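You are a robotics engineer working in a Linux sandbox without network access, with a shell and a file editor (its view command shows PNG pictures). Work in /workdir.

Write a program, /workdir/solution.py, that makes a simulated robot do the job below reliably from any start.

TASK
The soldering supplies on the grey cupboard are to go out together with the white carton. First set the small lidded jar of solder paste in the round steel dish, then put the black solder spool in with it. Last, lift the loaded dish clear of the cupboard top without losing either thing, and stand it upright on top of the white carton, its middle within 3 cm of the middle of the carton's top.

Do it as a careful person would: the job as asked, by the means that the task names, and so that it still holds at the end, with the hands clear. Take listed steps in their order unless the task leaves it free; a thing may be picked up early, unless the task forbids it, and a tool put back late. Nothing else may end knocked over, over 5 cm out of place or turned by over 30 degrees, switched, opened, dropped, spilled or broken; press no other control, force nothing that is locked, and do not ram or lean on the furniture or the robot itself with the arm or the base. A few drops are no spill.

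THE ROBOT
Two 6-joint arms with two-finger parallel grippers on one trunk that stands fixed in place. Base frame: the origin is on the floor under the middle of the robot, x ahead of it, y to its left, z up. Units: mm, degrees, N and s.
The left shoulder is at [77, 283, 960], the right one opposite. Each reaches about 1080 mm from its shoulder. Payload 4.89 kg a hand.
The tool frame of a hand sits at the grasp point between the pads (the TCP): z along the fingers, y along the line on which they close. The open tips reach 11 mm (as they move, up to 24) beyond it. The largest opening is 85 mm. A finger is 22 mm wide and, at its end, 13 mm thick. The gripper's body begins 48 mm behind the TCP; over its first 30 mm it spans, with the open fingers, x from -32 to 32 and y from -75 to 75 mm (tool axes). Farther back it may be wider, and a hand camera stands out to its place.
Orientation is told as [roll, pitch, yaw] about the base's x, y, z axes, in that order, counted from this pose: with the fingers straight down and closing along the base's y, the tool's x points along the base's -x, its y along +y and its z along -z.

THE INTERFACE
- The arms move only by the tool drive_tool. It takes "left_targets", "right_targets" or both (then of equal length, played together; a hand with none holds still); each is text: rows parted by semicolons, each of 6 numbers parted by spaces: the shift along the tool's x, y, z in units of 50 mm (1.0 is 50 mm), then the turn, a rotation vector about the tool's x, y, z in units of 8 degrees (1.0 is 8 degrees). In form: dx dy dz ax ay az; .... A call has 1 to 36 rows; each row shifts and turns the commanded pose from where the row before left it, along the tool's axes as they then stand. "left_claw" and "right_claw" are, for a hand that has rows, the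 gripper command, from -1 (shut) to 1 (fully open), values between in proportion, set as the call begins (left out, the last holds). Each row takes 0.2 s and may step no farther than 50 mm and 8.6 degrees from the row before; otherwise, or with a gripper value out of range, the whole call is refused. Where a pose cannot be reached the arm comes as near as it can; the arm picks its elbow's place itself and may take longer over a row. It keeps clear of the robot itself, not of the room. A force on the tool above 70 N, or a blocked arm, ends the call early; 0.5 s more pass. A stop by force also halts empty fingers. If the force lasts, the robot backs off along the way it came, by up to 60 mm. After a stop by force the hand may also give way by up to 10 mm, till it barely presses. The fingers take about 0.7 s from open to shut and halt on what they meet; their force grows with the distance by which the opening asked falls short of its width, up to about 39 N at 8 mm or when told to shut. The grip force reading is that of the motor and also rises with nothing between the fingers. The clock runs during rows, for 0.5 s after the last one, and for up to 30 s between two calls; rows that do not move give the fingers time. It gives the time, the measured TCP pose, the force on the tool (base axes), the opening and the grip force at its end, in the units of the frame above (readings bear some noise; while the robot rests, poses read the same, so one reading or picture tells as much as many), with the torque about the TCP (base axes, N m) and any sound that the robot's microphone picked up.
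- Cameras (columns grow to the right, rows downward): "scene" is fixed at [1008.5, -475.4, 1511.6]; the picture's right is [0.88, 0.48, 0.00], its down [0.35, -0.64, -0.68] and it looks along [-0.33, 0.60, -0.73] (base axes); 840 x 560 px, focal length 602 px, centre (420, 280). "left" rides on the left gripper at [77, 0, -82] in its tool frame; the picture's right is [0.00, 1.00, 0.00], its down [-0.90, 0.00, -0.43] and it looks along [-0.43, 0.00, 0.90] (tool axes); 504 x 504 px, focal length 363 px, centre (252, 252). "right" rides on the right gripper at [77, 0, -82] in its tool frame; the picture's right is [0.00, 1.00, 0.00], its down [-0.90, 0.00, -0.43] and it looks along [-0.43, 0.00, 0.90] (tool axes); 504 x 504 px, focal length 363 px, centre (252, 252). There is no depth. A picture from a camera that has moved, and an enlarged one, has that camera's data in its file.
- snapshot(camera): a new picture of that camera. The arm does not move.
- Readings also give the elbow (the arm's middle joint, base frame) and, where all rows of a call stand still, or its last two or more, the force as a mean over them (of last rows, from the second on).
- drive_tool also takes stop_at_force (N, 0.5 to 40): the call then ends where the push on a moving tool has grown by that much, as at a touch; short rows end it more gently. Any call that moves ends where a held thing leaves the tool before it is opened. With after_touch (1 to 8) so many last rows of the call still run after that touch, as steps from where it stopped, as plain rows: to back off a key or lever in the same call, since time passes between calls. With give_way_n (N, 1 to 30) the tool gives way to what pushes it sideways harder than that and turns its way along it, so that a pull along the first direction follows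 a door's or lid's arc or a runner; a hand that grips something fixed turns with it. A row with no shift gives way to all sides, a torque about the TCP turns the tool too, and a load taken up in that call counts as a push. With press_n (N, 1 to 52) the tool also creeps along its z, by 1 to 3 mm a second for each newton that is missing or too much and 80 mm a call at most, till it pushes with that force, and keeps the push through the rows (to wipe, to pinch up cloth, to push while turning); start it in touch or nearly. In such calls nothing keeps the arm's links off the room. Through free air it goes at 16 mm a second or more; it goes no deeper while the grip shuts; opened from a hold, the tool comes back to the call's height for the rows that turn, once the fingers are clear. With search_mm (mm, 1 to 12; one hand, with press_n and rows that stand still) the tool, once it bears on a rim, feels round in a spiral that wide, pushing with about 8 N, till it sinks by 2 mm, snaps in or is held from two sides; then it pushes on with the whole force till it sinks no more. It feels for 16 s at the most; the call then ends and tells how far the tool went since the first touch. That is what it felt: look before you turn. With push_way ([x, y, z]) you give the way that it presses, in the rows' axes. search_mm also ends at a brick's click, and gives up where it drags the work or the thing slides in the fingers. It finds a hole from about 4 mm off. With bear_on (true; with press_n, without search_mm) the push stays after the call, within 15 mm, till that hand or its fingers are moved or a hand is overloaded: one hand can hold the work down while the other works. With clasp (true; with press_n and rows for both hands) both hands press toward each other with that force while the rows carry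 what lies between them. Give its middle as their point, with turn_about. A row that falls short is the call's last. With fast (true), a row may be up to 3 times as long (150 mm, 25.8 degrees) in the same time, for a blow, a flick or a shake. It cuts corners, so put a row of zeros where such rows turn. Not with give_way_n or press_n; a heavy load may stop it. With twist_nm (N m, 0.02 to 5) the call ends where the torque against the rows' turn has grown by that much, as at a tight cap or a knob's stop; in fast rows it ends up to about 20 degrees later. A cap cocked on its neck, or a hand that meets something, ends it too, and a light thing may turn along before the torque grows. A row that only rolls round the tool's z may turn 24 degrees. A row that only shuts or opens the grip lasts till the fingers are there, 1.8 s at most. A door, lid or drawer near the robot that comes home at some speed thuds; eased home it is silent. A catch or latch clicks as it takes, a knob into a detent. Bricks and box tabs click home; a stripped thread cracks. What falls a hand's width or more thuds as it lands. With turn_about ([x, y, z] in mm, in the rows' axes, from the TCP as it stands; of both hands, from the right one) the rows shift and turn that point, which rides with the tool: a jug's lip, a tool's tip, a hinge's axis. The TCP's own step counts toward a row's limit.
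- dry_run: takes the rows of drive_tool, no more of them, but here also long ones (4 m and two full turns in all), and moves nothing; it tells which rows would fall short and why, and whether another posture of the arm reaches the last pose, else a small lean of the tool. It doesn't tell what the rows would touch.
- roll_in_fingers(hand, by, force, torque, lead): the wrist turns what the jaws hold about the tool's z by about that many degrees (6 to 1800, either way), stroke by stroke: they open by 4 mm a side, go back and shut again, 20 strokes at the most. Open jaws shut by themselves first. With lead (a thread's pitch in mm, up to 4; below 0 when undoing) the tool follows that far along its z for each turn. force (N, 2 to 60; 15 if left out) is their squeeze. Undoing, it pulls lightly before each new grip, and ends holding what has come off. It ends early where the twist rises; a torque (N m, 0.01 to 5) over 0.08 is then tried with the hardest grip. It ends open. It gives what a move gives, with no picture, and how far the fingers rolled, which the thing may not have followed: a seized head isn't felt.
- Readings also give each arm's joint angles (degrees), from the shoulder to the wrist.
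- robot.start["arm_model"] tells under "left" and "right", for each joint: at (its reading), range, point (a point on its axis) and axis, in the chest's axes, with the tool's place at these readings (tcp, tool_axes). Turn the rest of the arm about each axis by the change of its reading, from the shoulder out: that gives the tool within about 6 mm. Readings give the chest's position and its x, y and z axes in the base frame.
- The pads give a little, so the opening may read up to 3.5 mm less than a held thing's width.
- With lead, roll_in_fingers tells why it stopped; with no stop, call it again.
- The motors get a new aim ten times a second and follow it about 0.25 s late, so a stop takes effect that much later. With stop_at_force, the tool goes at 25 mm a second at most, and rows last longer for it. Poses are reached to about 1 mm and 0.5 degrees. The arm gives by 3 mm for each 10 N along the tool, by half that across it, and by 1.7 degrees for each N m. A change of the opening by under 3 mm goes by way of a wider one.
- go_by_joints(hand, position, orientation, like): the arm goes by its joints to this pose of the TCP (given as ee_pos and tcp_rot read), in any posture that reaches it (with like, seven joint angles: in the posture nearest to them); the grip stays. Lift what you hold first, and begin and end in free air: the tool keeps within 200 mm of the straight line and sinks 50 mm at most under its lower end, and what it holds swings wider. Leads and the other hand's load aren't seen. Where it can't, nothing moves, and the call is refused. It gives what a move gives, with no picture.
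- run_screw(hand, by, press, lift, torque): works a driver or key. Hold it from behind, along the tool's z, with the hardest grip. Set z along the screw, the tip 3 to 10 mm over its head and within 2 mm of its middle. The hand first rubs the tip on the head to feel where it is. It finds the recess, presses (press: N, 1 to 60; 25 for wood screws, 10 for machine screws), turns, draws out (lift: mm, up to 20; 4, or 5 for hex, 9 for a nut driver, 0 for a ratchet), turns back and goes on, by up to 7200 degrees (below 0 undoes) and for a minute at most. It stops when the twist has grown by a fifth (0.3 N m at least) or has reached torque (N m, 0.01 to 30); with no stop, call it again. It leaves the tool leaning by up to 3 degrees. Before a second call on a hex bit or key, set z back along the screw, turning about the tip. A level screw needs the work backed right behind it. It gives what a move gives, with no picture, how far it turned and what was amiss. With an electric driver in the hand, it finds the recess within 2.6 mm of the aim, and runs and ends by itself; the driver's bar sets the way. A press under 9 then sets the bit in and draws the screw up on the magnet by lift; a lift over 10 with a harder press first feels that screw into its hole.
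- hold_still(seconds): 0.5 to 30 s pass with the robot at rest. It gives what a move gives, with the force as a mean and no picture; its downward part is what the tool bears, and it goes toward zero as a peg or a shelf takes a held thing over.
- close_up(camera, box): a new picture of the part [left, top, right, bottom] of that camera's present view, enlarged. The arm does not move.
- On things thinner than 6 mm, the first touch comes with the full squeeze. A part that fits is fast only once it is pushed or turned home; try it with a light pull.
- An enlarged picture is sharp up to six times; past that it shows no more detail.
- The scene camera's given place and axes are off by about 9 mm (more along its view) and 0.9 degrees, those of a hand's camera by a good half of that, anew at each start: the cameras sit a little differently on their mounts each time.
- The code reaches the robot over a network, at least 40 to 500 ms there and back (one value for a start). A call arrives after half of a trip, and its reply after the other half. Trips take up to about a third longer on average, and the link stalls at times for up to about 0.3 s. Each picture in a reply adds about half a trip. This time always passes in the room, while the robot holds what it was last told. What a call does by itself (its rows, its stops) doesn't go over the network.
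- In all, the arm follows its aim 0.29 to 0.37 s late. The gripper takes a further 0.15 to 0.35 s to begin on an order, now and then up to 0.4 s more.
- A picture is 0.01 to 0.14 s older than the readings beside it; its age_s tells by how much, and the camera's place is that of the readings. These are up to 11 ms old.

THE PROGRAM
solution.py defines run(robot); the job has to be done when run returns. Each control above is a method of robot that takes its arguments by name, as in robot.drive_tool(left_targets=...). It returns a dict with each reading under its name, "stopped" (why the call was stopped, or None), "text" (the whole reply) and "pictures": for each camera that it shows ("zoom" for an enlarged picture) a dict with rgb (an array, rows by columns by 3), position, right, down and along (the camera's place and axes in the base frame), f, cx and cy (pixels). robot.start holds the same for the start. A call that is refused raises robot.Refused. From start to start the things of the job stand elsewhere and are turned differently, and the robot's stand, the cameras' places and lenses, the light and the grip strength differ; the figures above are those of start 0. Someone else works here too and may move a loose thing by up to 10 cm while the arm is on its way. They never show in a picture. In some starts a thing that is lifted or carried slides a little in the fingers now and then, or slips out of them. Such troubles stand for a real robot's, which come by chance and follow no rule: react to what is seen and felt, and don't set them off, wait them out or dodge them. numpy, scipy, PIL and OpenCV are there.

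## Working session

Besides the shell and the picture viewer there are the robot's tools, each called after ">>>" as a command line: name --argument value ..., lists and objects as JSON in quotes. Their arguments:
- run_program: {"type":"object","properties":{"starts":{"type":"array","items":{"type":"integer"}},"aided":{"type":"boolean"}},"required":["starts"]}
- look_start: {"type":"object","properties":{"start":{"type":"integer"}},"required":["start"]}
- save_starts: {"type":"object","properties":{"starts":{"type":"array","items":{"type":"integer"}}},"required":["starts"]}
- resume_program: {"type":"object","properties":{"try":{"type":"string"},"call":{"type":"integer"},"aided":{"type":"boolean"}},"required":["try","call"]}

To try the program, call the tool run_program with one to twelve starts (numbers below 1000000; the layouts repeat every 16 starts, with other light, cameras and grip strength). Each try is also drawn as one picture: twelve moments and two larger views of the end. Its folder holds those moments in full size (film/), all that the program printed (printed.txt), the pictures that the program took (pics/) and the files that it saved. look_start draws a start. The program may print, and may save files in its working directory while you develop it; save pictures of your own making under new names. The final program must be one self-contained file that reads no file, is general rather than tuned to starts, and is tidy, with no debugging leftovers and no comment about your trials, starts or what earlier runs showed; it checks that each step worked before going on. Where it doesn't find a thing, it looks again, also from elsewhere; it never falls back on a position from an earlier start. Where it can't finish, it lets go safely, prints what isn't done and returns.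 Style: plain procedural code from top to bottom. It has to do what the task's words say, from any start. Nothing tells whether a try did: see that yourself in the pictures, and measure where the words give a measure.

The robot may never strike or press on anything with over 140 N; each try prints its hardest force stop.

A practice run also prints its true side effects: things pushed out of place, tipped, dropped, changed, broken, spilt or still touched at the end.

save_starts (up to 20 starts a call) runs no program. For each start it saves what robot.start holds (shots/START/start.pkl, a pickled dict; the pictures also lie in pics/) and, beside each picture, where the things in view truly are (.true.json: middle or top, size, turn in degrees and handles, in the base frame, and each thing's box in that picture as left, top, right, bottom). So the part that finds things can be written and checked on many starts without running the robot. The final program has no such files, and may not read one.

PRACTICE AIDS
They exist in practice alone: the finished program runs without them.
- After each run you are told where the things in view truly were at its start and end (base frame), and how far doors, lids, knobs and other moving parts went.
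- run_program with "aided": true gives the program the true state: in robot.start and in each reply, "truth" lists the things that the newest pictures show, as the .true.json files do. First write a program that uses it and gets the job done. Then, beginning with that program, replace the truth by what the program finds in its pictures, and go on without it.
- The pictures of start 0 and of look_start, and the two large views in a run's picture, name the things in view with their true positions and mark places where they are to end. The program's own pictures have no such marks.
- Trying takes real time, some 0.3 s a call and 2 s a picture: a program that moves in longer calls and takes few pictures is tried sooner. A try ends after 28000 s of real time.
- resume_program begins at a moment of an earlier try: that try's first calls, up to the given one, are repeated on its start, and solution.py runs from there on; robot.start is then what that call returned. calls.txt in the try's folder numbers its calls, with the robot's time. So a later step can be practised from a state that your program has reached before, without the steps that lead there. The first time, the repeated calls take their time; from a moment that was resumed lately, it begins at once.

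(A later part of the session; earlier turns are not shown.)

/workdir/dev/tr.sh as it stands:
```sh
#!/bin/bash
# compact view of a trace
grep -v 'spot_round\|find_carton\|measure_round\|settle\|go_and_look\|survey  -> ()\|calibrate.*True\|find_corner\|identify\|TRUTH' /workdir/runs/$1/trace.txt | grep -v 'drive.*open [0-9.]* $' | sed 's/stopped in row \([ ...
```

```bash
cd /workdir; dev/tr.sh 012_start51; for s in 50 52 53; do echo == $s; dev/tr.sh 012_start$s | grep 'plan_\|route\|False\|None' | grep -v 'target_moved.*False'; done
```

```text
 23.5 plan_move jar dish_spots -> ({left 0 -10 [-4.1 0.0 -34.4] 48.00 0.41 0.00} [780.4 66.7 803.9 -10.0 0.0]) 
 29.7 still_there jar -> [0.8 -0.0 -0.1] 
 40.7 take_hold jar -> True 
 45.4 still_there dish -> [0.6 -0.6 -0.0] 
 45.4 target_moved dish -> False 
 55.0    drive left [784.9, 65.9, 839.2] [0.0, -10.1, -9.8] F [-0.4, 0.0, 1.2] open 34.8 touch 9
 61.1 set_down jar [783.9 65.6 840.1 -10.0 0.0 -10.0] -> True 
 65.8 plan_move spool dish_spots -> None 
 65.8 plan_move spool table_spots -> None 
 65.8 plan_drag spool -> (left [951.6 218.7 847.3 15.0 0.0 -40.0] [-45.0 0.0 0.0]) 
 76.1 still_there spool -> None 
 76.1 drag spool -> None 
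 81.8 plan_move spool dish_spots -> ({left 0 0 [0.0 0.0 -29.7] 53.50 0.04 50.00} [814.2 62.0 803.9 -10.0 -0.0]) 
 90.0 still_there spool -> [0.3 0.0 -0.1] 
101.7 take_hold spool -> True 
108.0 still_there dish -> [1.1 -0.3 0.1] 
108.0 target_moved dish -> False 
112.2    drive left [814.3, 61.4, 861.8] [-0.1, 0.3, -10.2] F [-0.5, 0.2, -0.3] open 40.5 touch 5
114.0 set_down spool [814.7 61.7 834.2 -10.0 0.0 0.0] -> False 
126.1    drive left [905.8, 161.6, 831.5] [0.0, -0.2, 49.7] F [-0.8, 0.5, 0.2] open 40.5 touch 6
131.4 set_down spool [906.4 161.3 830.0 50.0 0.0 0.0] -> True 
136.7 plan_move spool dish_spots -> ({left 0 0 [0.0 0.0 -29.7] 53.50 0.04 50.00} [813.9 64.8 803.9 0.0 0.0]) (2s)
145.4 still_there spool -> [-0.1 0.1 -0.1] 
154.9 take_hold spool -> True 
160.6 still_there dish -> [0.5 -0.4 -0.0] 
160.6 target_moved dish -> False 
167.4    drive left [812.8, 65.2, 833.8] [-0.1, -0.2, 0.4] F [0.5, 0.3, -0.5] open 40.2 touch 6
172.6 set_down spool [813.9 64.3 833.9 0.0 0.0 0.0] -> True 
177.4 plan_move dish carton_spots -> ({left -8.30 -10 [2.2 -48.0 -36.6] 18.50 0.04 10.00} [828.9 -140.3 860.0 10.0 0.0]) 
185.1 still_there dish -> [0.2 -0.3 -0.2] 
194.9 take_hold dish -> True 
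200.7 target_moved carton -> False 
206.8    drive left [819.5, -93.5, 895.9] [-8.6, -9.9, 11.3] F [0.4, -0.2, 0.7] open 4.9 touch 8
212.5 set_down dish [820.1 -92.7 896.6 10.0 -8.3 -10.0] -> True 
== 50
 16.6 plan_move jar dish_spots -> ({left 0 -10 [-4.1 0.0 -34.4] 48.00 0.41 0.00} [826.7 54.9 804.0 -10.0 0.0]) 
 51.7 plan_move spool dish_spots -> ({left 0 0 [0.0 0.0 -29.7] 53.50 0.04 -110.00} [865.0 45.6 804.0 -20.0 -0.0]) (2s)
 92.4 plan_move dish carton_spots -> ({left -8.30 -10 [2.2 -48.0 -36.6] 18.50 0.04 -20.00} [830.5 -140.0 860.0 0.0 0.0]) 
== 52
 21.2 plan_move jar dish_spots -> ({left 0 -10 [-4.1 0.0 -34.4] 48.00 0.41 0.00} [826.7 53.6 804.0 -10.0 0.0]) (2s)
 65.6 plan_move spool dish_spots -> ({left 0 0 [5.5 0.0 -29.7] 53.50 0.41 -120.00} [864.3 40.2 804.0 -30.0 -0.0]) (3s)
 96.7 put_away  -> None 
102.5 plan_move dish carton_spots -> ({right 8.30 -10 [2.2 48.0 -36.6] 12.50 1.54 40.00} [830.4 -141.2 860.0 30.0 0.0]) 
110.7 route right [340.0 -250.0 1080.0 0.0 0.0 0.0] ([260.0 -250.0 1080.0 0.0 0.0 0.0] [803.0 5.8 1080.0 40.0 8.3 -10.0] [883.0 5.8 878.6 40.0 8.3 -10.0]) 
== 53
 22.3 plan_move jar dish_spots -> ({left 0 -10 [-4.1 0.0 -34.4] 48.00 0.41 -10.00} [783.3 103.2 803.9 -10.0 0.0]) (2s)
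 72.4 plan_move spool dish_spots -> ({left 0 10 [-2.3 0.0 -31.3] 53.50 0.36 140.00} [823.3 99.4 803.9 0.0 0.0]) (3s)
133.5 plan_move dish carton_spots -> ({left -8.30 0 [0.0 -48.1 -36.8] 18.50 0.04 0.00} [821.9 -96.7 860.0 10.0 0.0]) 
```

View /workdir/runs/012_start51/film.png

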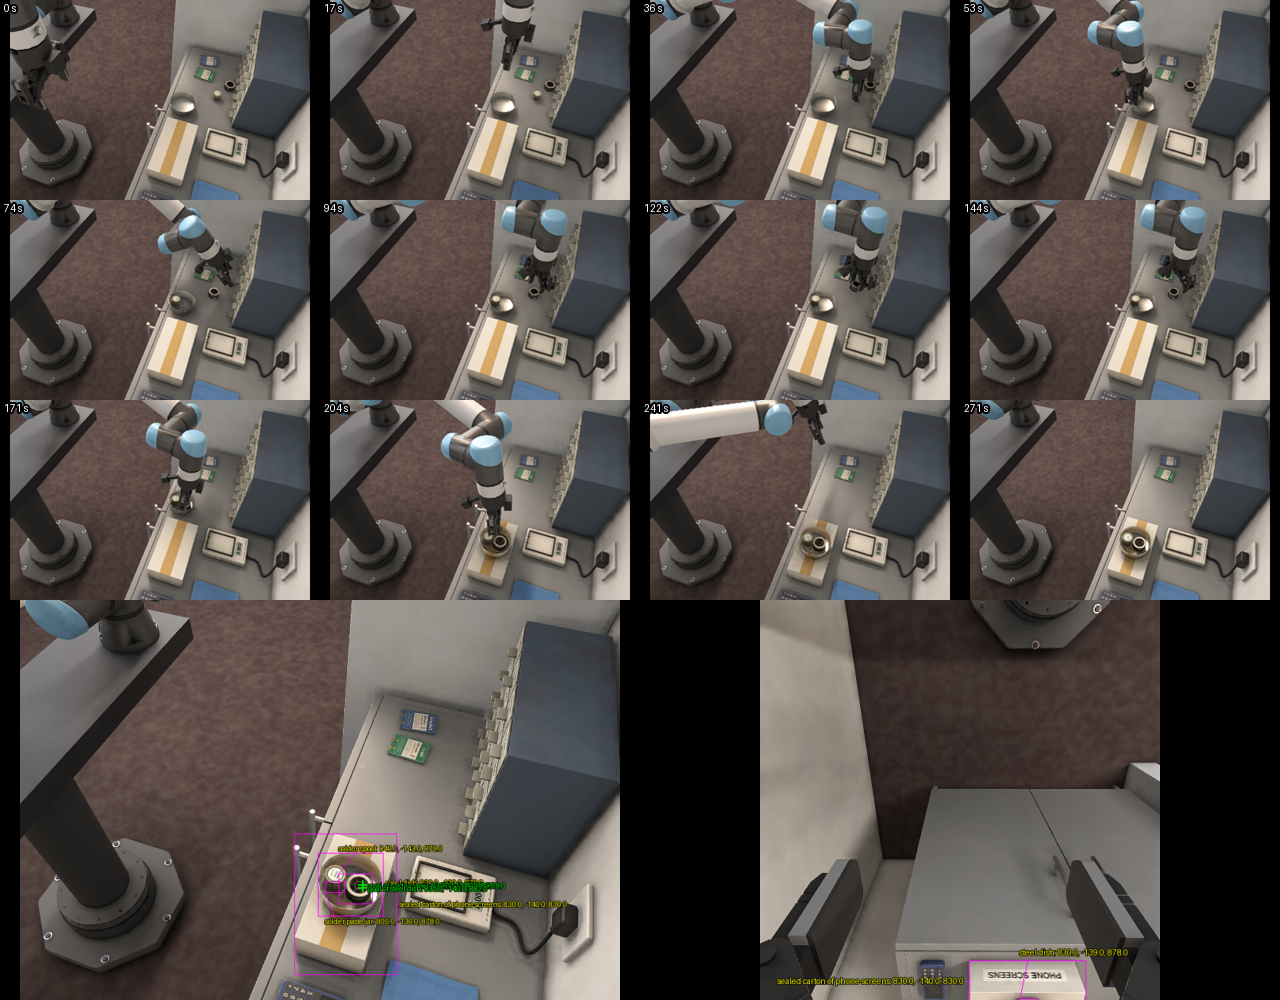

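```bash
cd /workdir; wc -l src/*.py; cat dev/mk.sh dev/tr.sh; cat src/p0_head.py src/p1_see.py
```

```text
   96 src/p0_head.py
  207 src/p1_see.py
  268 src/p2_plan.py
   86 src/p3_move.py
  121 src/p4_look.py
  222 src/p5_act.py
 1000 total
#!/bin/bash
cd /workdir; cat src/p0_head.py src/p1_see.py src/p2_plan.py src/p3_move.py src/p4_look.py src/p5_act.py > dev/clean.py
if [ "$1" = clean ]; then cp dev/clean.py solution.py; else cat dev/clean.py dev/trace.py $1 > solution.py; fi
python3 -m py_compile solution.py && wc -l solution.py
#!/bin/bash
# compact view of a trace
grep -v 'spot_round\|find_carton\|measure_round\|settle\|go_and_look\|survey  -> ()\|calibrate.*True\|find_corner\|identify\|TRUTH' /workdir/runs/$1/trace.txt | grep -v 'drive.*open [0-9.]* $' | sed 's/stopped in row \([0-9]*\) (.* hand): the force on the tool changed.*/touch \1/' | cut -c1-${2:-170}
"""Put the solder paste jar and then the solder spool in the steel dish, and stand the dish on the carton.

Lengths are in mm and angles in degrees, in the base frame unless said otherwise.
A hand pose is [x, y, z, yaw, lean, pitch]; with no lean and a negative pitch the fingers point down and ahead.
A thing is a dict with its kind, the middle of its base and, for the spool and the carton, its turn.
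"""
import cv2
import numpy as np
from scipy.ndimage import gaussian_filter1d, map_coordinates
from scipy.optimize import least_squares
from scipy.signal import fftconvolve
from scipy.spatial.transform import Rotation

# The robot.
SIDE = {"left": 1, "right": -1}
FINGERS_DOWN = np.diag([-1.0, 1.0, -1.0])
CAMERA_PLACE = np.array([77.0, 0.0, -82.0])
CAMERA_AXES = np.array([[0, 1, 0], [-0.9028, 0, -0.4301], [-0.4301, 0, 0.9028]]).T
WIDE_OPEN = 85.0
YAWS = np.arange(-200, 201, 10.0)
UP = np.array([0.0, 0.0, 1.0])

# The fixed furniture. Its x and y count from the cupboard's front left corner, which is found in the pictures.
TOP = 800.0
TOP_DEPTH, TOP_WIDTH = 427.0, 800.0
HANDLE_FRONT = 248.0
FURNITURE = [  # x from, x to, y from, y to, top
    (0, TOP_DEPTH, -TOP_WIDTH, 0, TOP),  # cupboard
    (-84, 600, 29, 131, 2500),  # partition
    (TOP_DEPTH, 600, -1100, 131, 2500),  # back wall
    (264, TOP_DEPTH, -391, -29, 1058),  # drawer cabinet
    (187, 327, -530, -430, 828),  # charger
] + [(HANDLE_FRONT, 265, y - 13, y + 13, 1030) for y in (-343.5, -254.5, -165.5, -76.5)]  # columns of handles
FURNITURE_LINES = [  # one end, other end, way across
    ((0, -760, TOP), (0, -20, TOP), (1, 0, 0)),
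    ((19, -760, TOP), (19, -20, TOP), (1, 0, 0)),
    ((30, 0, TOP), (240, 0, TOP), (0, 1, 0)),
    ((1, -400, 300), (1, -400, 790), (0, 1, 0)),
    ((2, -1, 200), (2, -1, 790), (0, 1, 0)),
    ((-84, 28, 150), (-84, 28, 800), (0, 1, 0)),
] + [((267, y, 810), (267, y, 1000), (0, 1, 0)) for y in (-388, -299, -210, -121, -32)]

VANTAGES = [(130, -350, 0), (130, -560, 0), (140, -140, 20),  # x, y looked at, and the hand's yaw
            (190, -330, -30), (60, -280, 45), (170, -520, 30), (130, -700, 0), (200, -100, 0)]

# The things. A ring is an edge on a thing's top: its radius, and 1 if it is brighter outside, -1 inside, 0 either.
HEIGHT = {"jar": 30.0, "spool": 22.0, "dish": 35.0, "carton": 60.0}
RADIUS = {"jar": 17.5, "spool": 20.5, "dish": 50.0}
RINGS = {"jar": [(13.03, 1)], "spool": [(14.94, 1), (19.86, -1)], "dish": [(49.9, 0)]}
SHOWS_IN = {"jar": "warmth", "spool": "light", "dish": "light"}
GRIPPED_WIDTH = {"jar": 35.0, "spool": 40.5, "dish": 5.5}
CARTON_HALF = np.array([100.0, 55.0])
TAPE_HALF = 16.5
DISH_FLOOR = 4.0
DISH_INSIDE = 46.4
DISH_FLARE = 8.3
WIRE_END = np.array([[21.2, -8.8, 16.2], [28.8, -5.9, 19.4], [39.3, 0.0, 27.0]])  # sticks out of the spool


# ---------------------------------------------------------------- geometry

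def heading(angle):
    """Level unit vectors at these angles from the x axis."""
    angle = np.radians(angle)
    return np.stack([np.cos(angle), np.sin(angle), 0 * angle], -1)


def turned(points, angle):
    """Points turned about the vertical; angle broadcasts against all but their last axis."""
    return points[..., :1] * heading(angle) + points[..., 1:2] * heading(angle + 90.0) + points[..., 2:] * UP


def wrapped(angle):
    return (angle + 180.0) % 360.0 - 180.0


def lattice(*values):
    """All combinations of the values, one in each row."""
    return np.stack(np.meshgrid(*values, indexing="ij"), -1).reshape(-1, len(values)).astype(float)


def tool_axes(poses):
    turn = Rotation.from_euler("ZXY", poses[..., 3:].reshape(-1, 3), degrees=True).as_matrix()
    return turn.reshape(poses.shape[:-1] + (3, 3)) @ FINGERS_DOWN


def fingertip(opening):
    """How far the tips reach beyond the TCP; they swing on links."""
    return np.sqrt(57.15 ** 2 - (opening / 2 - 6) ** 2) - 33.15


def wire_end(count, start=0.0):
    """Points along the spool's stiff wire end, in the spool's own frame."""
    along = np.linspace(start, 2, count)
    return np.column_stack([np.interp(along, [0, 1, 2], column) for column in WIRE_END.T])


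# ---------------------------------------------------------------- reading pictures

def make_view(picture, mount, opening=None):
    """A hand camera's picture as log brightness and colour, with its true place. Given the opening, the fingers are blanked."""
    stated = Rotation.from_matrix(np.column_stack([picture["right"], picture["down"], picture["along"]])).as_matrix()
    tool = stated @ CAMERA_AXES.T
    rgb = cv2.GaussianBlur(np.asarray(picture["rgb"], np.float32), (0, 0), 0.7) + 12
    view = {
        "origin": picture["position"] + stated @ mount[:3],
        "axes": stated @ Rotation.from_rotvec(mount[3:], degrees=True).as_matrix(),
        "f": picture["f"],
        "centre": np.array([picture["cx"], picture["cy"]]) - 0.5,
        "tool": tool,
        "tcp": picture["position"] - tool @ CAMERA_PLACE,
        "light": np.log(rgb.mean(2)),
        "warmth": np.log(rgb[..., 0] / rgb[..., 2]),
    }
    if opening is not None:
        hidden = finger_mask(view, opening)
        view["light"][hidden] = view["warmth"][hidden] = np.nan
    return view


def finger_mask(view, opening):
    """The pixels whose rays pass through the fingers or their links."""
    rows, columns = np.indices(view["light"].shape)
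    across = (np.stack([columns, rows], -1) - view["centre"]) / view["f"]
    ray = np.dstack([across, np.ones(rows.shape)]) @ view["axes"].T @ view["tool"]
    eye = (view["origin"] - view["tcp"]) @ view["tool"]
    tip = fingertip(opening)
    inward = np.maximum(-ray[..., 0], 1e-6)
    enters = (eye[0] - 13) / inward
    leaves = np.minimum((eye[0] + 13) / inward, (tip + 1.5 - eye[2]) / ray[..., 2])
    thickness = np.where(eye[2] + enters * ray[..., 2] > tip - 36, 16, 45)
    return ((leaves > enters) & (abs(eye[1] + leaves * ray[..., 1]) > opening / 2 - 1.5)
            & (abs(eye[1] + enters * ray[..., 1]) < opening / 2 + thickness))


def blank_round(view, kind, base):
    """Blank a round thing out of the view."""
    rim = base + (RADIUS[kind] + 3) * heading(np.arange(0, 360, 10.0))
    outline = project(view, np.vstack([rim - 4 * UP, rim + (HEIGHT[kind] + 3) * UP])).clip(-5000, 5000)
    hidden = cv2.fillConvexPoly(np.zeros(view["light"].shape, np.uint8), cv2.convexHull(outline.astype(np.int32)), 1) > 0
    view["light"][hidden] = view["warmth"][hidden] = np.nan


def project(view, points):
    seen = (points - view["origin"]) @ view["axes"]
    return view["centre"] + view["f"] * seen[..., :2] / np.maximum(seen[..., 2:], 1e-3)


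def sample(view, points, channel="light"):
    """The picture's values at points in the room; NaN where it does not show them."""
    pixel = project(view, points)
    return map_coordinates(view[channel], [pixel[..., 1], pixel[..., 0]], order=1, cval=np.nan)


def step_across(view, points, across, channel="light"):
    return sample(view, points + across, channel) - sample(view, points - across, channel)


def fit_edges(view, channel, model, guess, signs, reaches, stiffness, facing=UP):
    """Fit model(values) -> (points, normals), an outline in a plane, to the edges near it.

    Gives the values, and for each point of the outline whether it then lies on an edge.
    """
    values = np.array(guess, float)
    for reach in reaches:
        points, normals = model(values)
        offsets = np.linspace(-1.3 * reach, 1.3 * reach, 53)
        profile = np.exp(sample(view, points[:, None] + normals[:, None] * offsets[:, None], channel))
        slope = gaussian_filter1d(profile, 1.5, axis=1, order=1)[:, 6:-6]
        best = np.nan_to_num(np.where(signs[:, None] == 0, abs(slope), slope * signs[:, None])).argmax(1)
        good = (best > 0) & (best < slope.shape[1] - 1) & np.isfinite(profile).all(1)
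        at, normals = (points + normals * offsets[6 + best][:, None])[good], normals[good]
        edge = project(view, at)
        square = (project(view, at + np.cross(facing, normals)) - edge)[:, ::-1] * [1, -1]
        square /= np.sum(square * (project(view, at + normals) - edge), 1, keepdims=True)

        def misses(values):
            return np.sum((edge - project(view, model(values)[0][good])) * square, 1)

        values = least_squares(lambda v: np.r_[np.arctan(misses(v) * 2.5 / reach) * reach / 2.5, (v - guess) * stiffness],
                               values, max_nfev=20).x
    good[good] = abs(misses(values)) < reaches[-1] / 3
    return values, good


def camera_mount(picture, opening):
    """How a hand camera sits off its stated place (shift, turn), from the light strips on its own fingers."""
    view = make_view(picture, np.zeros(6))
    tip, half = fingertip(opening), opening / 2
    strips = []
    for side in (-1, 1):
        for z in np.arange(tip - 34, tip - 9, 2.0):
            strips += [(11, side * (half + 1.45), z, 0, side, 0), (11, side * (half + 6.65), z, 0, -side, 0)]
        strips += [(11, side * (half + y), tip - 37.3, 0, 0, 1) for y in np.arange(2.6, 5.6, 0.4)]
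    points = view["tcp"] + np.array(strips)[:, :3] @ view["tool"].T
    normals = np.array(strips)[:, 3:] @ view["tool"].T
    shifts = lattice(*[np.arange(-16.8, 17, 1.4)] * 3)
    steps = step_across(view, points[::3] - (shifts @ view["axes"].T)[:, None], 1.2 * normals[::3])
    shift = shifts[np.nan_to_num(steps).clip(-0.3, 0.3).mean(1).argmax()]

    def as_seen(mount):
        back = view["axes"] @ Rotation.from_rotvec(mount[3:], degrees=True).as_matrix() @ view["axes"].T
        return view["origin"] + (points - view["origin"] - view["axes"] @ mount[:3]) @ back, normals @ back

    mount, hits = fit_edges(view, "light", as_seen, np.r_[shift, 0, 0, 0], np.ones(len(points)), (2, 1.2, 0.8),
                            np.array([0.02, 0.02, 0.02, 0.2, 0.2, 0.2]), view["tool"][:, 0])
    return mount, hits.mean()


def find_corner(views, guess, spans, step):
    """The cupboard's front left corner near the guess, where the furniture's lines fit best; and how well they fit."""
    points = np.concatenate([np.linspace(start, end, 14) for start, end, _ in FURNITURE_LINES])
    across = (2.5 + 0.7 * step) * np.repeat([way for _, _, way in FURNITURE_LINES], 14, axis=0)
    corners = guess + lattice(*[np.arange(-span, span + 1, step) for span in spans], [0])
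    score = 0
    for view in views:
        before, on, after = (sample(view, corners[:, None] + points + across * k) for k in (-1, 0, 1))
        score = score + np.nan_to_num(abs(on - before) + abs(on - after)).clip(0, 0.35).mean(1)
    return corners[score.argmax()], score.max() / len(views)


def plan_view(view, corner, height, step, channel="light"):
    """The picture as it would look from straight above, true for whatever is at this height; and its places."""
    xs, ys = np.arange(-50, 330, step), np.arange(-TOP_WIDTH - 20, 30, step)
    places = (corner + lattice(xs, ys, [height])).reshape(len(xs), len(ys), 3)
    return sample(view, places, channel), places


def spot_round(view, corner, kind, base):
    """Where a round thing most likely stands at this height, and how well its rings match there (0 to 1)."""
    picture, places = plan_view(view, corner, base + HEIGHT[kind], 1.0, SHOWS_IN[kind])
    down, right = np.gradient(picture)
    slope = np.nan_to_num(down + 1j * right)
    slope /= np.hypot(abs(slope), 0.008 if kind == "dish" else 0.04)
    rows, columns = np.mgrid[-54:55, -54:55]
    outward = rows + 1j * columns
    score = 0
    for radius, sign in RINGS[kind]:
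        power = 1 if sign else 2
        ring = np.exp(-0.5 * ((abs(outward) - radius) / (0.6 * power)) ** 2)
        pattern = (sign or 1) * ring * np.exp(-1j * power * np.angle(outward)) / ring.sum()
        score = score + fftconvolve(slope ** power, pattern[::-1, ::-1], "same").real / len(RINGS[kind])
    best = np.unravel_index(score.argmax(), score.shape)
    return places[best] - HEIGHT[kind] * UP, score[best]


def measure_round(view, kind, base, reach, height_stiffness=3.0):
    """The middle of a round thing's base, from the rings on its top near the guess; and the share of them seen."""
    outward = np.tile(heading(np.arange(0, 360, 5.0)), (len(RINGS[kind]), 1))
    radii, signs = np.repeat(np.array(RINGS[kind]), 72, axis=0).T
    base, hits = fit_edges(view, SHOWS_IN[kind], lambda at: (at + HEIGHT[kind] * UP + radii[:, None] * outward, outward),
                           base, signs, (reach, reach, (reach + 1) / 2, 1, 1), np.array([0.01, 0.01, height_stiffness]))
    return base, hits.mean()


def wire_evidence(view, base):
    """For each turn of the spool, in steps of a degree, how much its wire end shows as a thin line in the view."""
    wire = wire_end(24, 0.3)
    turns = np.arange(360.0)[:, None]
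    points = base + turned(wire, turns)
    across = np.cross(turned(np.gradient(wire, axis=0), turns), points - view["origin"])
    across /= np.linalg.norm(across, axis=-1, keepdims=True)
    light = sample(view, points[..., None, :] + across[..., None, :] * np.linspace(-1.8, 1.8, 13)[:, None])
    before, on, after = light[..., :-6], light[..., 3:-3], light[..., 6:]
    ridge = np.maximum(np.minimum(on - before, on - after), np.minimum(before - on, after - on))
    ridge = np.nan_to_num(ridge).clip(0, 0.15)
    return np.stack(np.split(ridge, 3, axis=1)).mean(2).max(-1).mean(0)


def find_carton(view, corner):
    """The carton, by the orange tape that runs along the middle of its top; None unless an end of it is plain."""
    height = TOP + HEIGHT["carton"]
    warmth, places = plan_view(view, corner, height, 4.0, "warmth")
    orange = np.nan_to_num(4 * (warmth - np.nanmedian(warmth)) - 1).clip(-0.5, 1)
    around = lattice(*[np.arange(-128, 129, 4)] * 2, [0]).reshape(65, 65, 3)
    options = []
    for turn in np.arange(0, 180, 3.0):
        along, across = abs(np.moveaxis(turned(around, -turn), -1, 0)[:2])
        on_tape = (along < CARTON_HALF[0]) & (across < TAPE_HALF)
        beside = (along < CARTON_HALF[0] + 16) & (across < CARTON_HALF[1]) & ~on_tape
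        score = fftconvolve(orange, on_tape, "same") - fftconvolve(orange.clip(0, 1), beside, "same")
        options.append((score.max(), *places.reshape(-1, 3)[score.argmax(), :2], turn))
    sides = [(x, side * TAPE_HALF, 0, 0, side, 0) for x in np.linspace(-96, 96, 30) for side in (-1, 1)]
    ends = [(side * CARTON_HALF[0], y, 0, side, 0, 0) for y in np.linspace(-12, 12, 15) for side in (-1, 1)]
    outline = np.array(sides + ends, float)
    (x, y, turn), hits = fit_edges(
        view, "warmth", lambda v: ([v[0], v[1], height] + turned(outline[:, :3], v[2]), turned(outline[:, 3:], v[2])),
        max(options)[1:], -np.ones(len(outline)), (12, 6, 3), np.full(3, 0.02))
    if hits[:len(sides)].sum() < 5 or hits[len(sides):].reshape(-1, 2).sum(0).max() < 8:
        return None
    return {"kind": "carton", "base": np.array([x, y, TOP]), "turn": turn}


def bare_places(view, corner):
    """Places on the cupboard top where the view shows nothing but its plain grey for 28 mm around."""
    light, places = plan_view(view, corner, TOP, 2.0)
    warmth = plan_view(view, corner, TOP, 2.0, "warmth")[0]
    inward = places[..., 0] - corner[0]
    on_top = (inward > 20) & (inward < HANDLE_FRONT - 25) & (abs(places[..., 1] - corner[1] + TOP_WIDTH / 2) < 380)
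    plain = on_top & (np.hypot(*np.gradient(light)) < 0.06) & (abs(warmth - np.nanmedian(warmth)) < 0.15)
    free = 2 * cv2.distanceTransform(plain.astype(np.uint8), cv2.DIST_L2, 5)
    return places[::8, ::8][free[::8, ::8] > 28]
```

```bash
cd /workdir; cat src/p2_plan.py src/p3_move.py
```

```text
# ---------------------------------------------------------------- clearance

def hand_balls(opening):
    """The gripper, its camera and the wrist as balls (x, y, z, radius) in the tool frame."""
    tip, half = fingertip(opening), opening / 2
    one_side = np.vstack([
        lattice([-11, 11], half + np.array([0, 6.5, 13]), tip - np.array([0, 6, 12, 19, 26, 34, 42]), [0]),
        lattice([-5.5, 0, 5.5], half + np.array([0, 6.5, 13]), [tip], [0]),
        lattice([0], [half, half + 13], tip - np.array([10, 20, 30]), [0]),
        lattice([-14, 14], [half + 18, half + 31], [tip - 42, tip - 58], [1]),
        lattice([-19, 19], [62, 76], [-35, -65, -95], [3]),
        lattice([-32, 32], [12, 38], [-48, -78], [3]),
        lattice([-54], [15], [-70, -107], [3]),
    ])
    middle = [(80, 0, -85, 26), (52, 0, -100, 22), (0, 0, -110, 44), (0, 0, -150, 48), (0, 0, -195, 52), (0, 0, -242, 68)]
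    return np.vstack([one_side, one_side * [1, -1, 1, 1], middle])


def arm_balls(hand, poses):
    """The wrist housings and the forearm as balls for each pose, and how much reach and joint range are left."""
    side = SIDE[hand]
    shoulder = np.array([60.0, 420.0 * side, 960.0])
    fingers = tool_axes(poses)[..., 2]
    wrist = poses[..., :3] - 242 * fingers - shoulder
    swing = np.degrees(np.arctan2(wrist[..., 1], wrist[..., 0])
                       + side * np.arcsin(134 / np.maximum(np.hypot(wrist[..., 0], wrist[..., 1]), 134)))
    ahead, left = heading(swing), heading(swing + 90)
    link = np.cross(fingers, left)
    knuckle = wrist - 100 * link / np.linalg.norm(link, axis=-1, keepdims=True)
    forearm_end = knuckle + 127 * side * left
    out, high = np.sum(forearm_end * ahead, -1), forearm_end[..., 2]
    stretch = np.hypot(out, high)
    rise = np.arctan2(high, out) + np.arccos(np.clip((425 ** 2 + stretch ** 2 - 392 ** 2) / (850 * stretch), -1, 1))
    elbow = 425 * (np.cos(rise)[..., None] * ahead + np.sin(rise)[..., None] * UP)
    centres = [knuckle, forearm_end] + [forearm_end + share * (elbow - forearm_end) for share in (0.2, 0.45, 0.7, 1)]
    centres = shoulder + np.stack(centres, -2)
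    radii = np.broadcast_to(np.array([[68], [85], [70], [65], [65], [80]]), centres.shape[:-1] + (1,))
    spare = np.min([(806 - stretch) / 2, stretch - 230, 166 - abs(poses[..., 3] - swing),
                    100 * (0.75 - abs(np.sum(fingers * left, -1)))], axis=0)
    return np.concatenate([centres, radii], -1), spare


def outline_balls(thing, lift):
    """A thing's lower outline as balls, raised by lift."""
    if thing["kind"] == "jar":
        rings = [(15.5, lift), (RADIUS["jar"], 21 + min(lift, 0))]
    else:
        rings = [(RADIUS[thing["kind"]], lift)]
    balls = [np.c_[radius * heading(np.arange(0, 360, 20.0)) + z * UP, np.zeros(18)] for radius, z in rings]
    if thing["kind"] == "spool":
        balls.append(np.c_[turned(wire_end(5) + min(lift, 0) * UP, thing["turn"]), np.full(5, 2.0)])
    return np.vstack(balls) + np.r_[thing["base"], 0]


def obstacles(corner, things):
    """The furniture and these things as upright prisms: x, y, turn, half length, half width, rounding, top, margin."""
    prisms = [(corner[0] + (x0 + x1) / 2, corner[1] + (y0 + y1) / 2, 0, (x1 - x0) / 2, (y1 - y0) / 2, 0, top, 3)
              for x0, x1, y0, y1, top in FURNITURE]
    dish = None
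    for thing in things:
        kind, (x, y, z) = thing["kind"], thing["base"]
        if kind == "dish":
            dish = thing["base"]
        elif kind == "carton":
            prisms.append((x, y, thing["turn"], *CARTON_HALF, 0, z + HEIGHT[kind], 3))
        else:
            prisms.append((x, y, 0, 0, 0, RADIUS[kind], z + HEIGHT[kind], 1.5))
        if kind == "spool":
            prisms += [(px, py, 0, 0, 0, 3, pz + 2, 0.5) for px, py, pz in thing["base"] + turned(wire_end(4), thing["turn"])]
    return np.array(prisms, float), dish


def beyond(sideways, above):
    """Signed distance from a prism, given the distances from its side and its top."""
    return np.where((sideways > 0) & (above > 0), np.hypot(sideways, above), np.maximum(sideways, above))


def slack_of(balls, middle, room):
    """For each set of balls, the room left to each obstacle. The dish is hollow for sets whose middle lies over it."""
    prisms, dish = room
    slack = []
    for x, y, turn, length, width, rounding, top, margin in prisms:
        cos, sin = heading(turn)[:2]
        dx, dy = balls[..., 0] - x, balls[..., 1] - y
        sideways = beyond(abs(dx * cos + dy * sin) - length, abs(dy * cos - dx * sin) - width) - rounding
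        slack.append((beyond(sideways, balls[..., 2] - top) - balls[..., 3]).min(-1) - margin)
    if dish is not None:
        out = np.hypot(balls[..., 0] - dish[0], balls[..., 1] - dish[1])
        above = balls[..., 2] - dish[2] - HEIGHT["dish"]
        wall = DISH_INSIDE + np.minimum(above, 0) * np.tan(np.radians(DISH_FLARE))
        inside = np.linalg.norm((middle - dish)[..., :2], axis=-1)[..., None] < 35
        sideways = np.where(inside, wall - out, out - RADIUS["dish"] - 1.5)
        slack.append((beyond(sideways, above) - balls[..., 3]).min(-1))
    return np.stack(slack, -1)


def hand_slack(hand, poses, balls, room):
    """For each pose, the room that the hand's balls and the arm have to each obstacle, and the arm's spare reach."""
    arm, spare = arm_balls(hand, poses)
    centres = poses[:, None, :3] + balls[:, :3] @ tool_axes(poses).transpose(0, 2, 1)
    placed = np.concatenate([centres, np.broadcast_to(balls[:, 3:], centres.shape[:2] + (1,))], -1)
    return np.c_[slack_of(np.concatenate([placed, arm], 1), poses[:, :3], room), spare]


def risk(slack):
    """A cost that grows as things come close, and is infinite where they meet."""
    return np.where(slack.min(-1) < 0, np.inf, np.exp(-slack.clip(0, None) / 4).sum(-1))


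def between(start, end, step):
    """The poses that lead from start to end in steps of at most so many mm and a fifth as many degrees."""
    count = int(max(np.linalg.norm((end - start)[:3]), 5 * abs(end - start)[3:].sum()) / step) + 1
    return np.linspace(start, end, count + 1)[1:]


def find_route(hand, start, goal, balls, room):
    """The waypoints of a short clear way: straight if it can be, else higher up and drawn back from the furniture."""
    ends = hand_slack(hand, np.array([start, goal]), balls, room).min(0)
    needed = np.minimum(ends, 2) - 0.5
    options = [[goal]]
    for rise, back in sorted(lattice([0, 20, 45, 90], [0, 35, 80, 140]).tolist(), key=sum):
        level = max(start[2], goal[2]) + rise
        over_start, over_goal = (np.r_[pose[:2], level, pose[3:]] for pose in (start, goal))
        drawn = np.array([back, 0, 0, 0, 0, 0])
        options += [[over_start, over_start - drawn, over_goal - drawn, over_goal, goal],
                    [over_start - drawn, over_goal - drawn, goal]]
    for waypoints in options:
        poses = np.vstack([between(a, b, 10) for a, b in zip([start] + waypoints, waypoints)])
        if (hand_slack(hand, poses, balls, room).min(0) >= needed).all():
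            return waypoints
    return None


# ---------------------------------------------------------------- choosing grips and places

def grips_for(kind):
    """The ways to hold a thing. 'held' leads from the TCP to the thing's base when the hand's yaw is 0."""
    width = GRIPPED_WIDTH[kind]
    tip = fingertip(width)
    holds = []
    for pitch in range(-50, 41, 10):
        if kind == "dish":
            # One finger is inside and one outside, and both lean with the wall, so that the dish stays level.
            for side in (1, -1):
                axes = tool_axes(np.array([0, 0, 0, 0, -side * DISH_FLARE, pitch]))
                holds.append((-side * DISH_FLARE, pitch, axes @ [0, 0, tip - 11] - [0, side * 46.2, 24], 0))
        else:
            # Off the middle of the pads, the thing can stand nearer to the dish's wall.
            axes = tool_axes(np.array([0, 0, 0, 0, 0, pitch]))
            level, above_base = HEIGHT[kind] - 4, {"jar": 10.0, "spool": 7.5}[kind]
            lowest = tip * axes[2, 2] - 11 * abs(axes[2, 0])
            for shift in (-5.5, 0, 5.5):
                depth = (level - above_base + lowest - axes[2, 0] * shift) / axes[2, 2]
                holds.append((0, pitch, axes @ [shift, 0, depth] - level * UP, abs(shift) / 15))
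    return [{"hand": hand, "lean": lean, "pitch": pitch, "held": held, "opening": width + play,
             "cost": cost + (abs(pitch + 5) / 25) ** 2 + 1.5 * (play < 10)}
            for hand in SIDE for lean, pitch, held, cost in holds for play in (13, 7)]


def holding_poses(grip, bases, yaws):
    """The hand's poses when the thing in this grip stands at these bases."""
    ones = np.ones(len(yaws))
    return np.c_[bases - turned(grip["held"], yaws), yaws, grip["lean"] * ones, grip["pitch"] * ones]


def pose_costs(hand, poses, balls, room):
    costs = np.full(len(poses), np.inf)
    within = arm_balls(hand, poses)[1] >= 0
    if within.any():
        costs[within] = risk(hand_slack(hand, poses[within], balls, room)) + (poses[within, 3] / 110) ** 2
    return costs


def carried_with(job, kind):
    """The kinds of the things that go along when this one is lifted."""
    return [kind] + [other for other in ("jar", "spool") if kind == "dish" and in_dish(job, other)]


def in_dish(job, kind):
    offset = job["things"][kind]["base"] - job["things"]["dish"]["base"]
    return np.hypot(offset[0], offset[1]) < 32 and -2 < offset[2] < 12


def dish_spots(job, kind):
    """Spots (x, y, z, hand's yaw, cost) at the dish's side, where the fingers fit in along its wall.

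    The jar had best stand at the near side, which leaves the far side to the spool and the left rim to the fingers.
    """
    yaw, side, out = lattice(YAWS, [-1, 1], {"jar": [23, 24.5], "spool": [15, 16.5, 18]}[kind]).T
    bases = job["things"]["dish"]["base"] + DISH_FLOOR * UP + (side * out)[:, None] * heading(yaw)
    cost = 3 * (1 + side * heading(yaw + 10)[:, 0]) + (24.5 - out) / 2 if kind == "jar" else 0 * yaw
    return np.c_[bases, yaw, cost]


def table_spots(job, kind):
    """Spots on the bare cupboard top, from where the thing stands to nearer the dish."""
    base = job["things"][kind]["base"]
    places = np.vstack([job["bare"], base]) if abs(base[2] - TOP) < 2 else job["bare"]
    space = slack_of(np.c_[places + 10 * UP, np.zeros(len(places))][:, None], places, room_without(job, kind))
    cost = np.linalg.norm(places - base, axis=1) / 100 + np.exp(3 - space[:, 1:].min(1) / 25)
    best = np.argsort(cost)[:8]
    index, yaw = lattice(best, YAWS).T
    return np.c_[places[index.astype(int)], yaw, cost[index.astype(int)]]


def carton_spots(job, kind):
    top = job["things"]["carton"]["base"] + HEIGHT["carton"] * UP
    return np.c_[np.tile(top, (len(YAWS), 1)), YAWS, 0 * YAWS]


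def plan_move(job, kind, spots_for, grip=None):
    """The best way to take a thing to one of its spots: the grip, with the yaw to take it at, and the spot.

    Given a grip, the thing is already held in it. Gives None if there is no clear way.
    """
    thing, spots = job["things"][kind], spots_for(job, kind)
    here, there = room_without(job, *[kind] * (kind == "dish")), room_without(job, *carried_with(job, kind))
    turns = np.arange(0, 360, 5.0) if kind == "spool" else np.zeros(1)
    outlines = np.array([outline_balls({"kind": kind, "base": np.zeros(3), "turn": turn}, 6) for turn in turns])
    fits = risk(slack_of(outlines + np.c_[spots[:, :3], 0 * spots[:, 3]][:, None, None], spots[:, None, :3], there))
    if kind == "spool" and spots_for is table_spots:
        # Set aside, the spool should lie as it will in the dish: its wire end in the gap beside the jar.
        away = job["things"]["dish"]["base"] - job["things"]["jar"]["base"]
        fits = fits + abs(wrapped(turns - np.degrees(np.arctan2(away[1], away[0])) + 132)) / 15
    usable = np.isfinite(fits).any(1)
    spots, fits = spots[usable], fits[usable]
    best, plan = np.inf, None
    for option in [grip] if grip else grips_for(kind):
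        hand, shut = option["hand"], GRIPPED_WIDTH[kind]
        if grip:
            yaws, taking = np.array([grip["yaw"]]), np.zeros(1)
        else:
            balls = np.vstack([hand_balls(option["opening"]), hand_balls(shut + 5)])
            yaws = YAWS
            taking = pose_costs(hand, holding_poses(option, thing["base"], yaws), balls, here)
        if not len(spots) or taking.min() + option["cost"] >= best:
            continue
        putting = pose_costs(hand, holding_poses(option, spots[:, :3], spots[:, 3]), hand_balls(shut + 2), there)
        swing = spots[:, 3] - yaws[:, None]
        ends_turned = np.rint((thing["turn"] + swing) / 5).astype(int) % len(turns)
        costs = (option["cost"] + (hand != job["busy"]) + taking[:, None] + putting + spots[:, 4]
                 + fits[np.arange(len(spots)), ends_turned] + abs(swing) / 200)
        if costs.min() < best:
            take, put = np.unravel_index(costs.argmin(), costs.shape)
            best, plan = costs.min(), (dict(option, yaw=yaws[take]), spots[put])
    return plan


def plan_drag(job, kind):
    """How to draw a thing out of a tight place with a fingertip on its top: the hand, its first pose and the way."""
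    thing, room = job["things"][kind], room_without(job, kind)
    ways = 45 * heading(np.arange(100, 261, 10.0))
    path = np.linspace(0, 1, 6)[:, None] * ways[:, None]
    slack = slack_of(outline_balls(thing, 6) + np.pad(path, ((0, 0), (0, 0), (0, 1)))[:, :, None], thing["base"] + path, room)
    costs = risk(slack[:, -1]) + np.where((slack >= np.minimum(slack[:, :1], 0) - 1).all((1, 2)), 0, np.inf)
    way = ways[np.argmin(costs + ways[:, 0] / 45)]
    angles = lattice(np.arange(-45, 46, 15), [0], [-30, -40, -50])
    poses = np.c_[np.zeros((len(angles), 3)), angles]
    contact = thing["base"] + HEIGHT[kind] * UP - 3 * heading(angles[:, 0])
    poses[:, :3] = contact - tool_axes(poses) @ [11, 0, fingertip(4)]
    options = []
    for hand in SIDE:
        cost = sum(pose_costs(hand, poses + np.r_[k * way, 0, 0, 0], hand_balls(4), room) for k in (0, 0.5, 1))
        options.append((cost.min() + costs.min(), hand, cost.argmin()))
    cost, hand, index = min(options)
    return (hand, poses[index], way) if np.isfinite(cost) else None


# ---------------------------------------------------------------- moving

def measured_pose(job, hand):
    readings = job["readings"]
    turn = Rotation.from_euler("xyz", readings[hand + "_tcp_rot"], degrees=True)
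    return np.r_[readings[hand + "_ee_pos"], turn.as_euler("ZXY", degrees=True)]


def opening_of(job, hand):
    return job["readings"][hand + "_opening"]


def drive(job, hand, poses, **options):
    """Take the hand through these poses, one to a row. Gives the reason if it was stopped on the way."""
    for first in range(0, len(poses), 36):
        chain = np.vstack([job["aim"][hand], poses[first:first + 36]])
        axes = tool_axes(chain)
        shifts = np.einsum("nji,nj->ni", axes[:-1], np.diff(chain[:, :3], axis=0)) / 50
        turns = Rotation.from_matrix(axes[:-1].transpose(0, 2, 1) @ axes[1:]).as_rotvec(degrees=True) / 8
        rows = "; ".join(" ".join(f"{value:.5f}" for value in row) for row in np.c_[shifts, turns])
        job["readings"] = job["robot"].drive_tool(**{hand + "_targets": rows}, **options)
        job["aim"][hand] = chain[-1]
        if job["readings"]["stopped"]:
            now = measured_pose(job, hand)
            job["aim"][hand] = np.r_[now[:3], chain[-1, 3] + wrapped(now[3] - chain[-1, 3]), now[4:]]
            return job["readings"]["stopped"]
    return None


def move(job, hand, goal, step, **options):
    return drive(job, hand, between(job["aim"][hand], goal, step), **options)


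def set_opening(job, hand, opening):
    drive(job, hand, job["aim"][hand][None], **{hand + "_claw": 2 * opening / WIDE_OPEN - 1})


def raised(pose, by):
    """The pose moved up, along its lean."""
    way = UP + np.tan(np.radians(pose[4])) * heading(pose[3] - 90)
    return np.r_[pose[:3] + by * way, pose[3:]]


def settle(job, hand, pose):
    """Move the last bit to the pose, making up for the arm's offset. Gives that offset."""
    offset = np.zeros(6)
    for _ in range(3):
        offset[:3] = (job["aim"][hand] - measured_pose(job, hand))[:3]
        if np.linalg.norm((pose - measured_pose(job, hand))[:3]) < 0.6:
            break
        move(job, hand, pose + offset, 8)
    return offset


def travel(job, hand, goal, balls, room, step):
    """Go to the goal by a clear route. Tells whether the hand got there."""
    route = find_route(hand, job["aim"][hand], goal, balls, room)
    if route is None:
        return False
    for waypoint in route:
        if abs(waypoint - job["aim"][hand]).max() > 0.1 and move(job, hand, waypoint, step):
            return False
    return True


def room_without(job, *kinds):
    return obstacles(job["corner"], [thing for kind, thing in job["things"].items() if kind not in kinds])


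def park(job, hand):
    """Draw the hand back to the robot, out of the way of the other one."""
    goal = np.array([340.0, 250.0 * SIDE[hand], 1080.0, 0, 0, 0])
    return travel(job, hand, goal, hand_balls(opening_of(job, hand)), room_without(job), 36)


def bring(job, hand, goal, opening):
    """Park the other hand, and take this one, empty, to the goal with this opening."""
    other = "left" if hand == "right" else "right"
    balls = np.vstack([hand_balls(opening), hand_balls(opening_of(job, hand))])
    if not (park(job, other) and travel(job, hand, goal, balls, room_without(job), 36)):
        return False
    if abs(opening - opening_of(job, hand)) > 1.5:
        set_opening(job, hand, opening)
    return True
```

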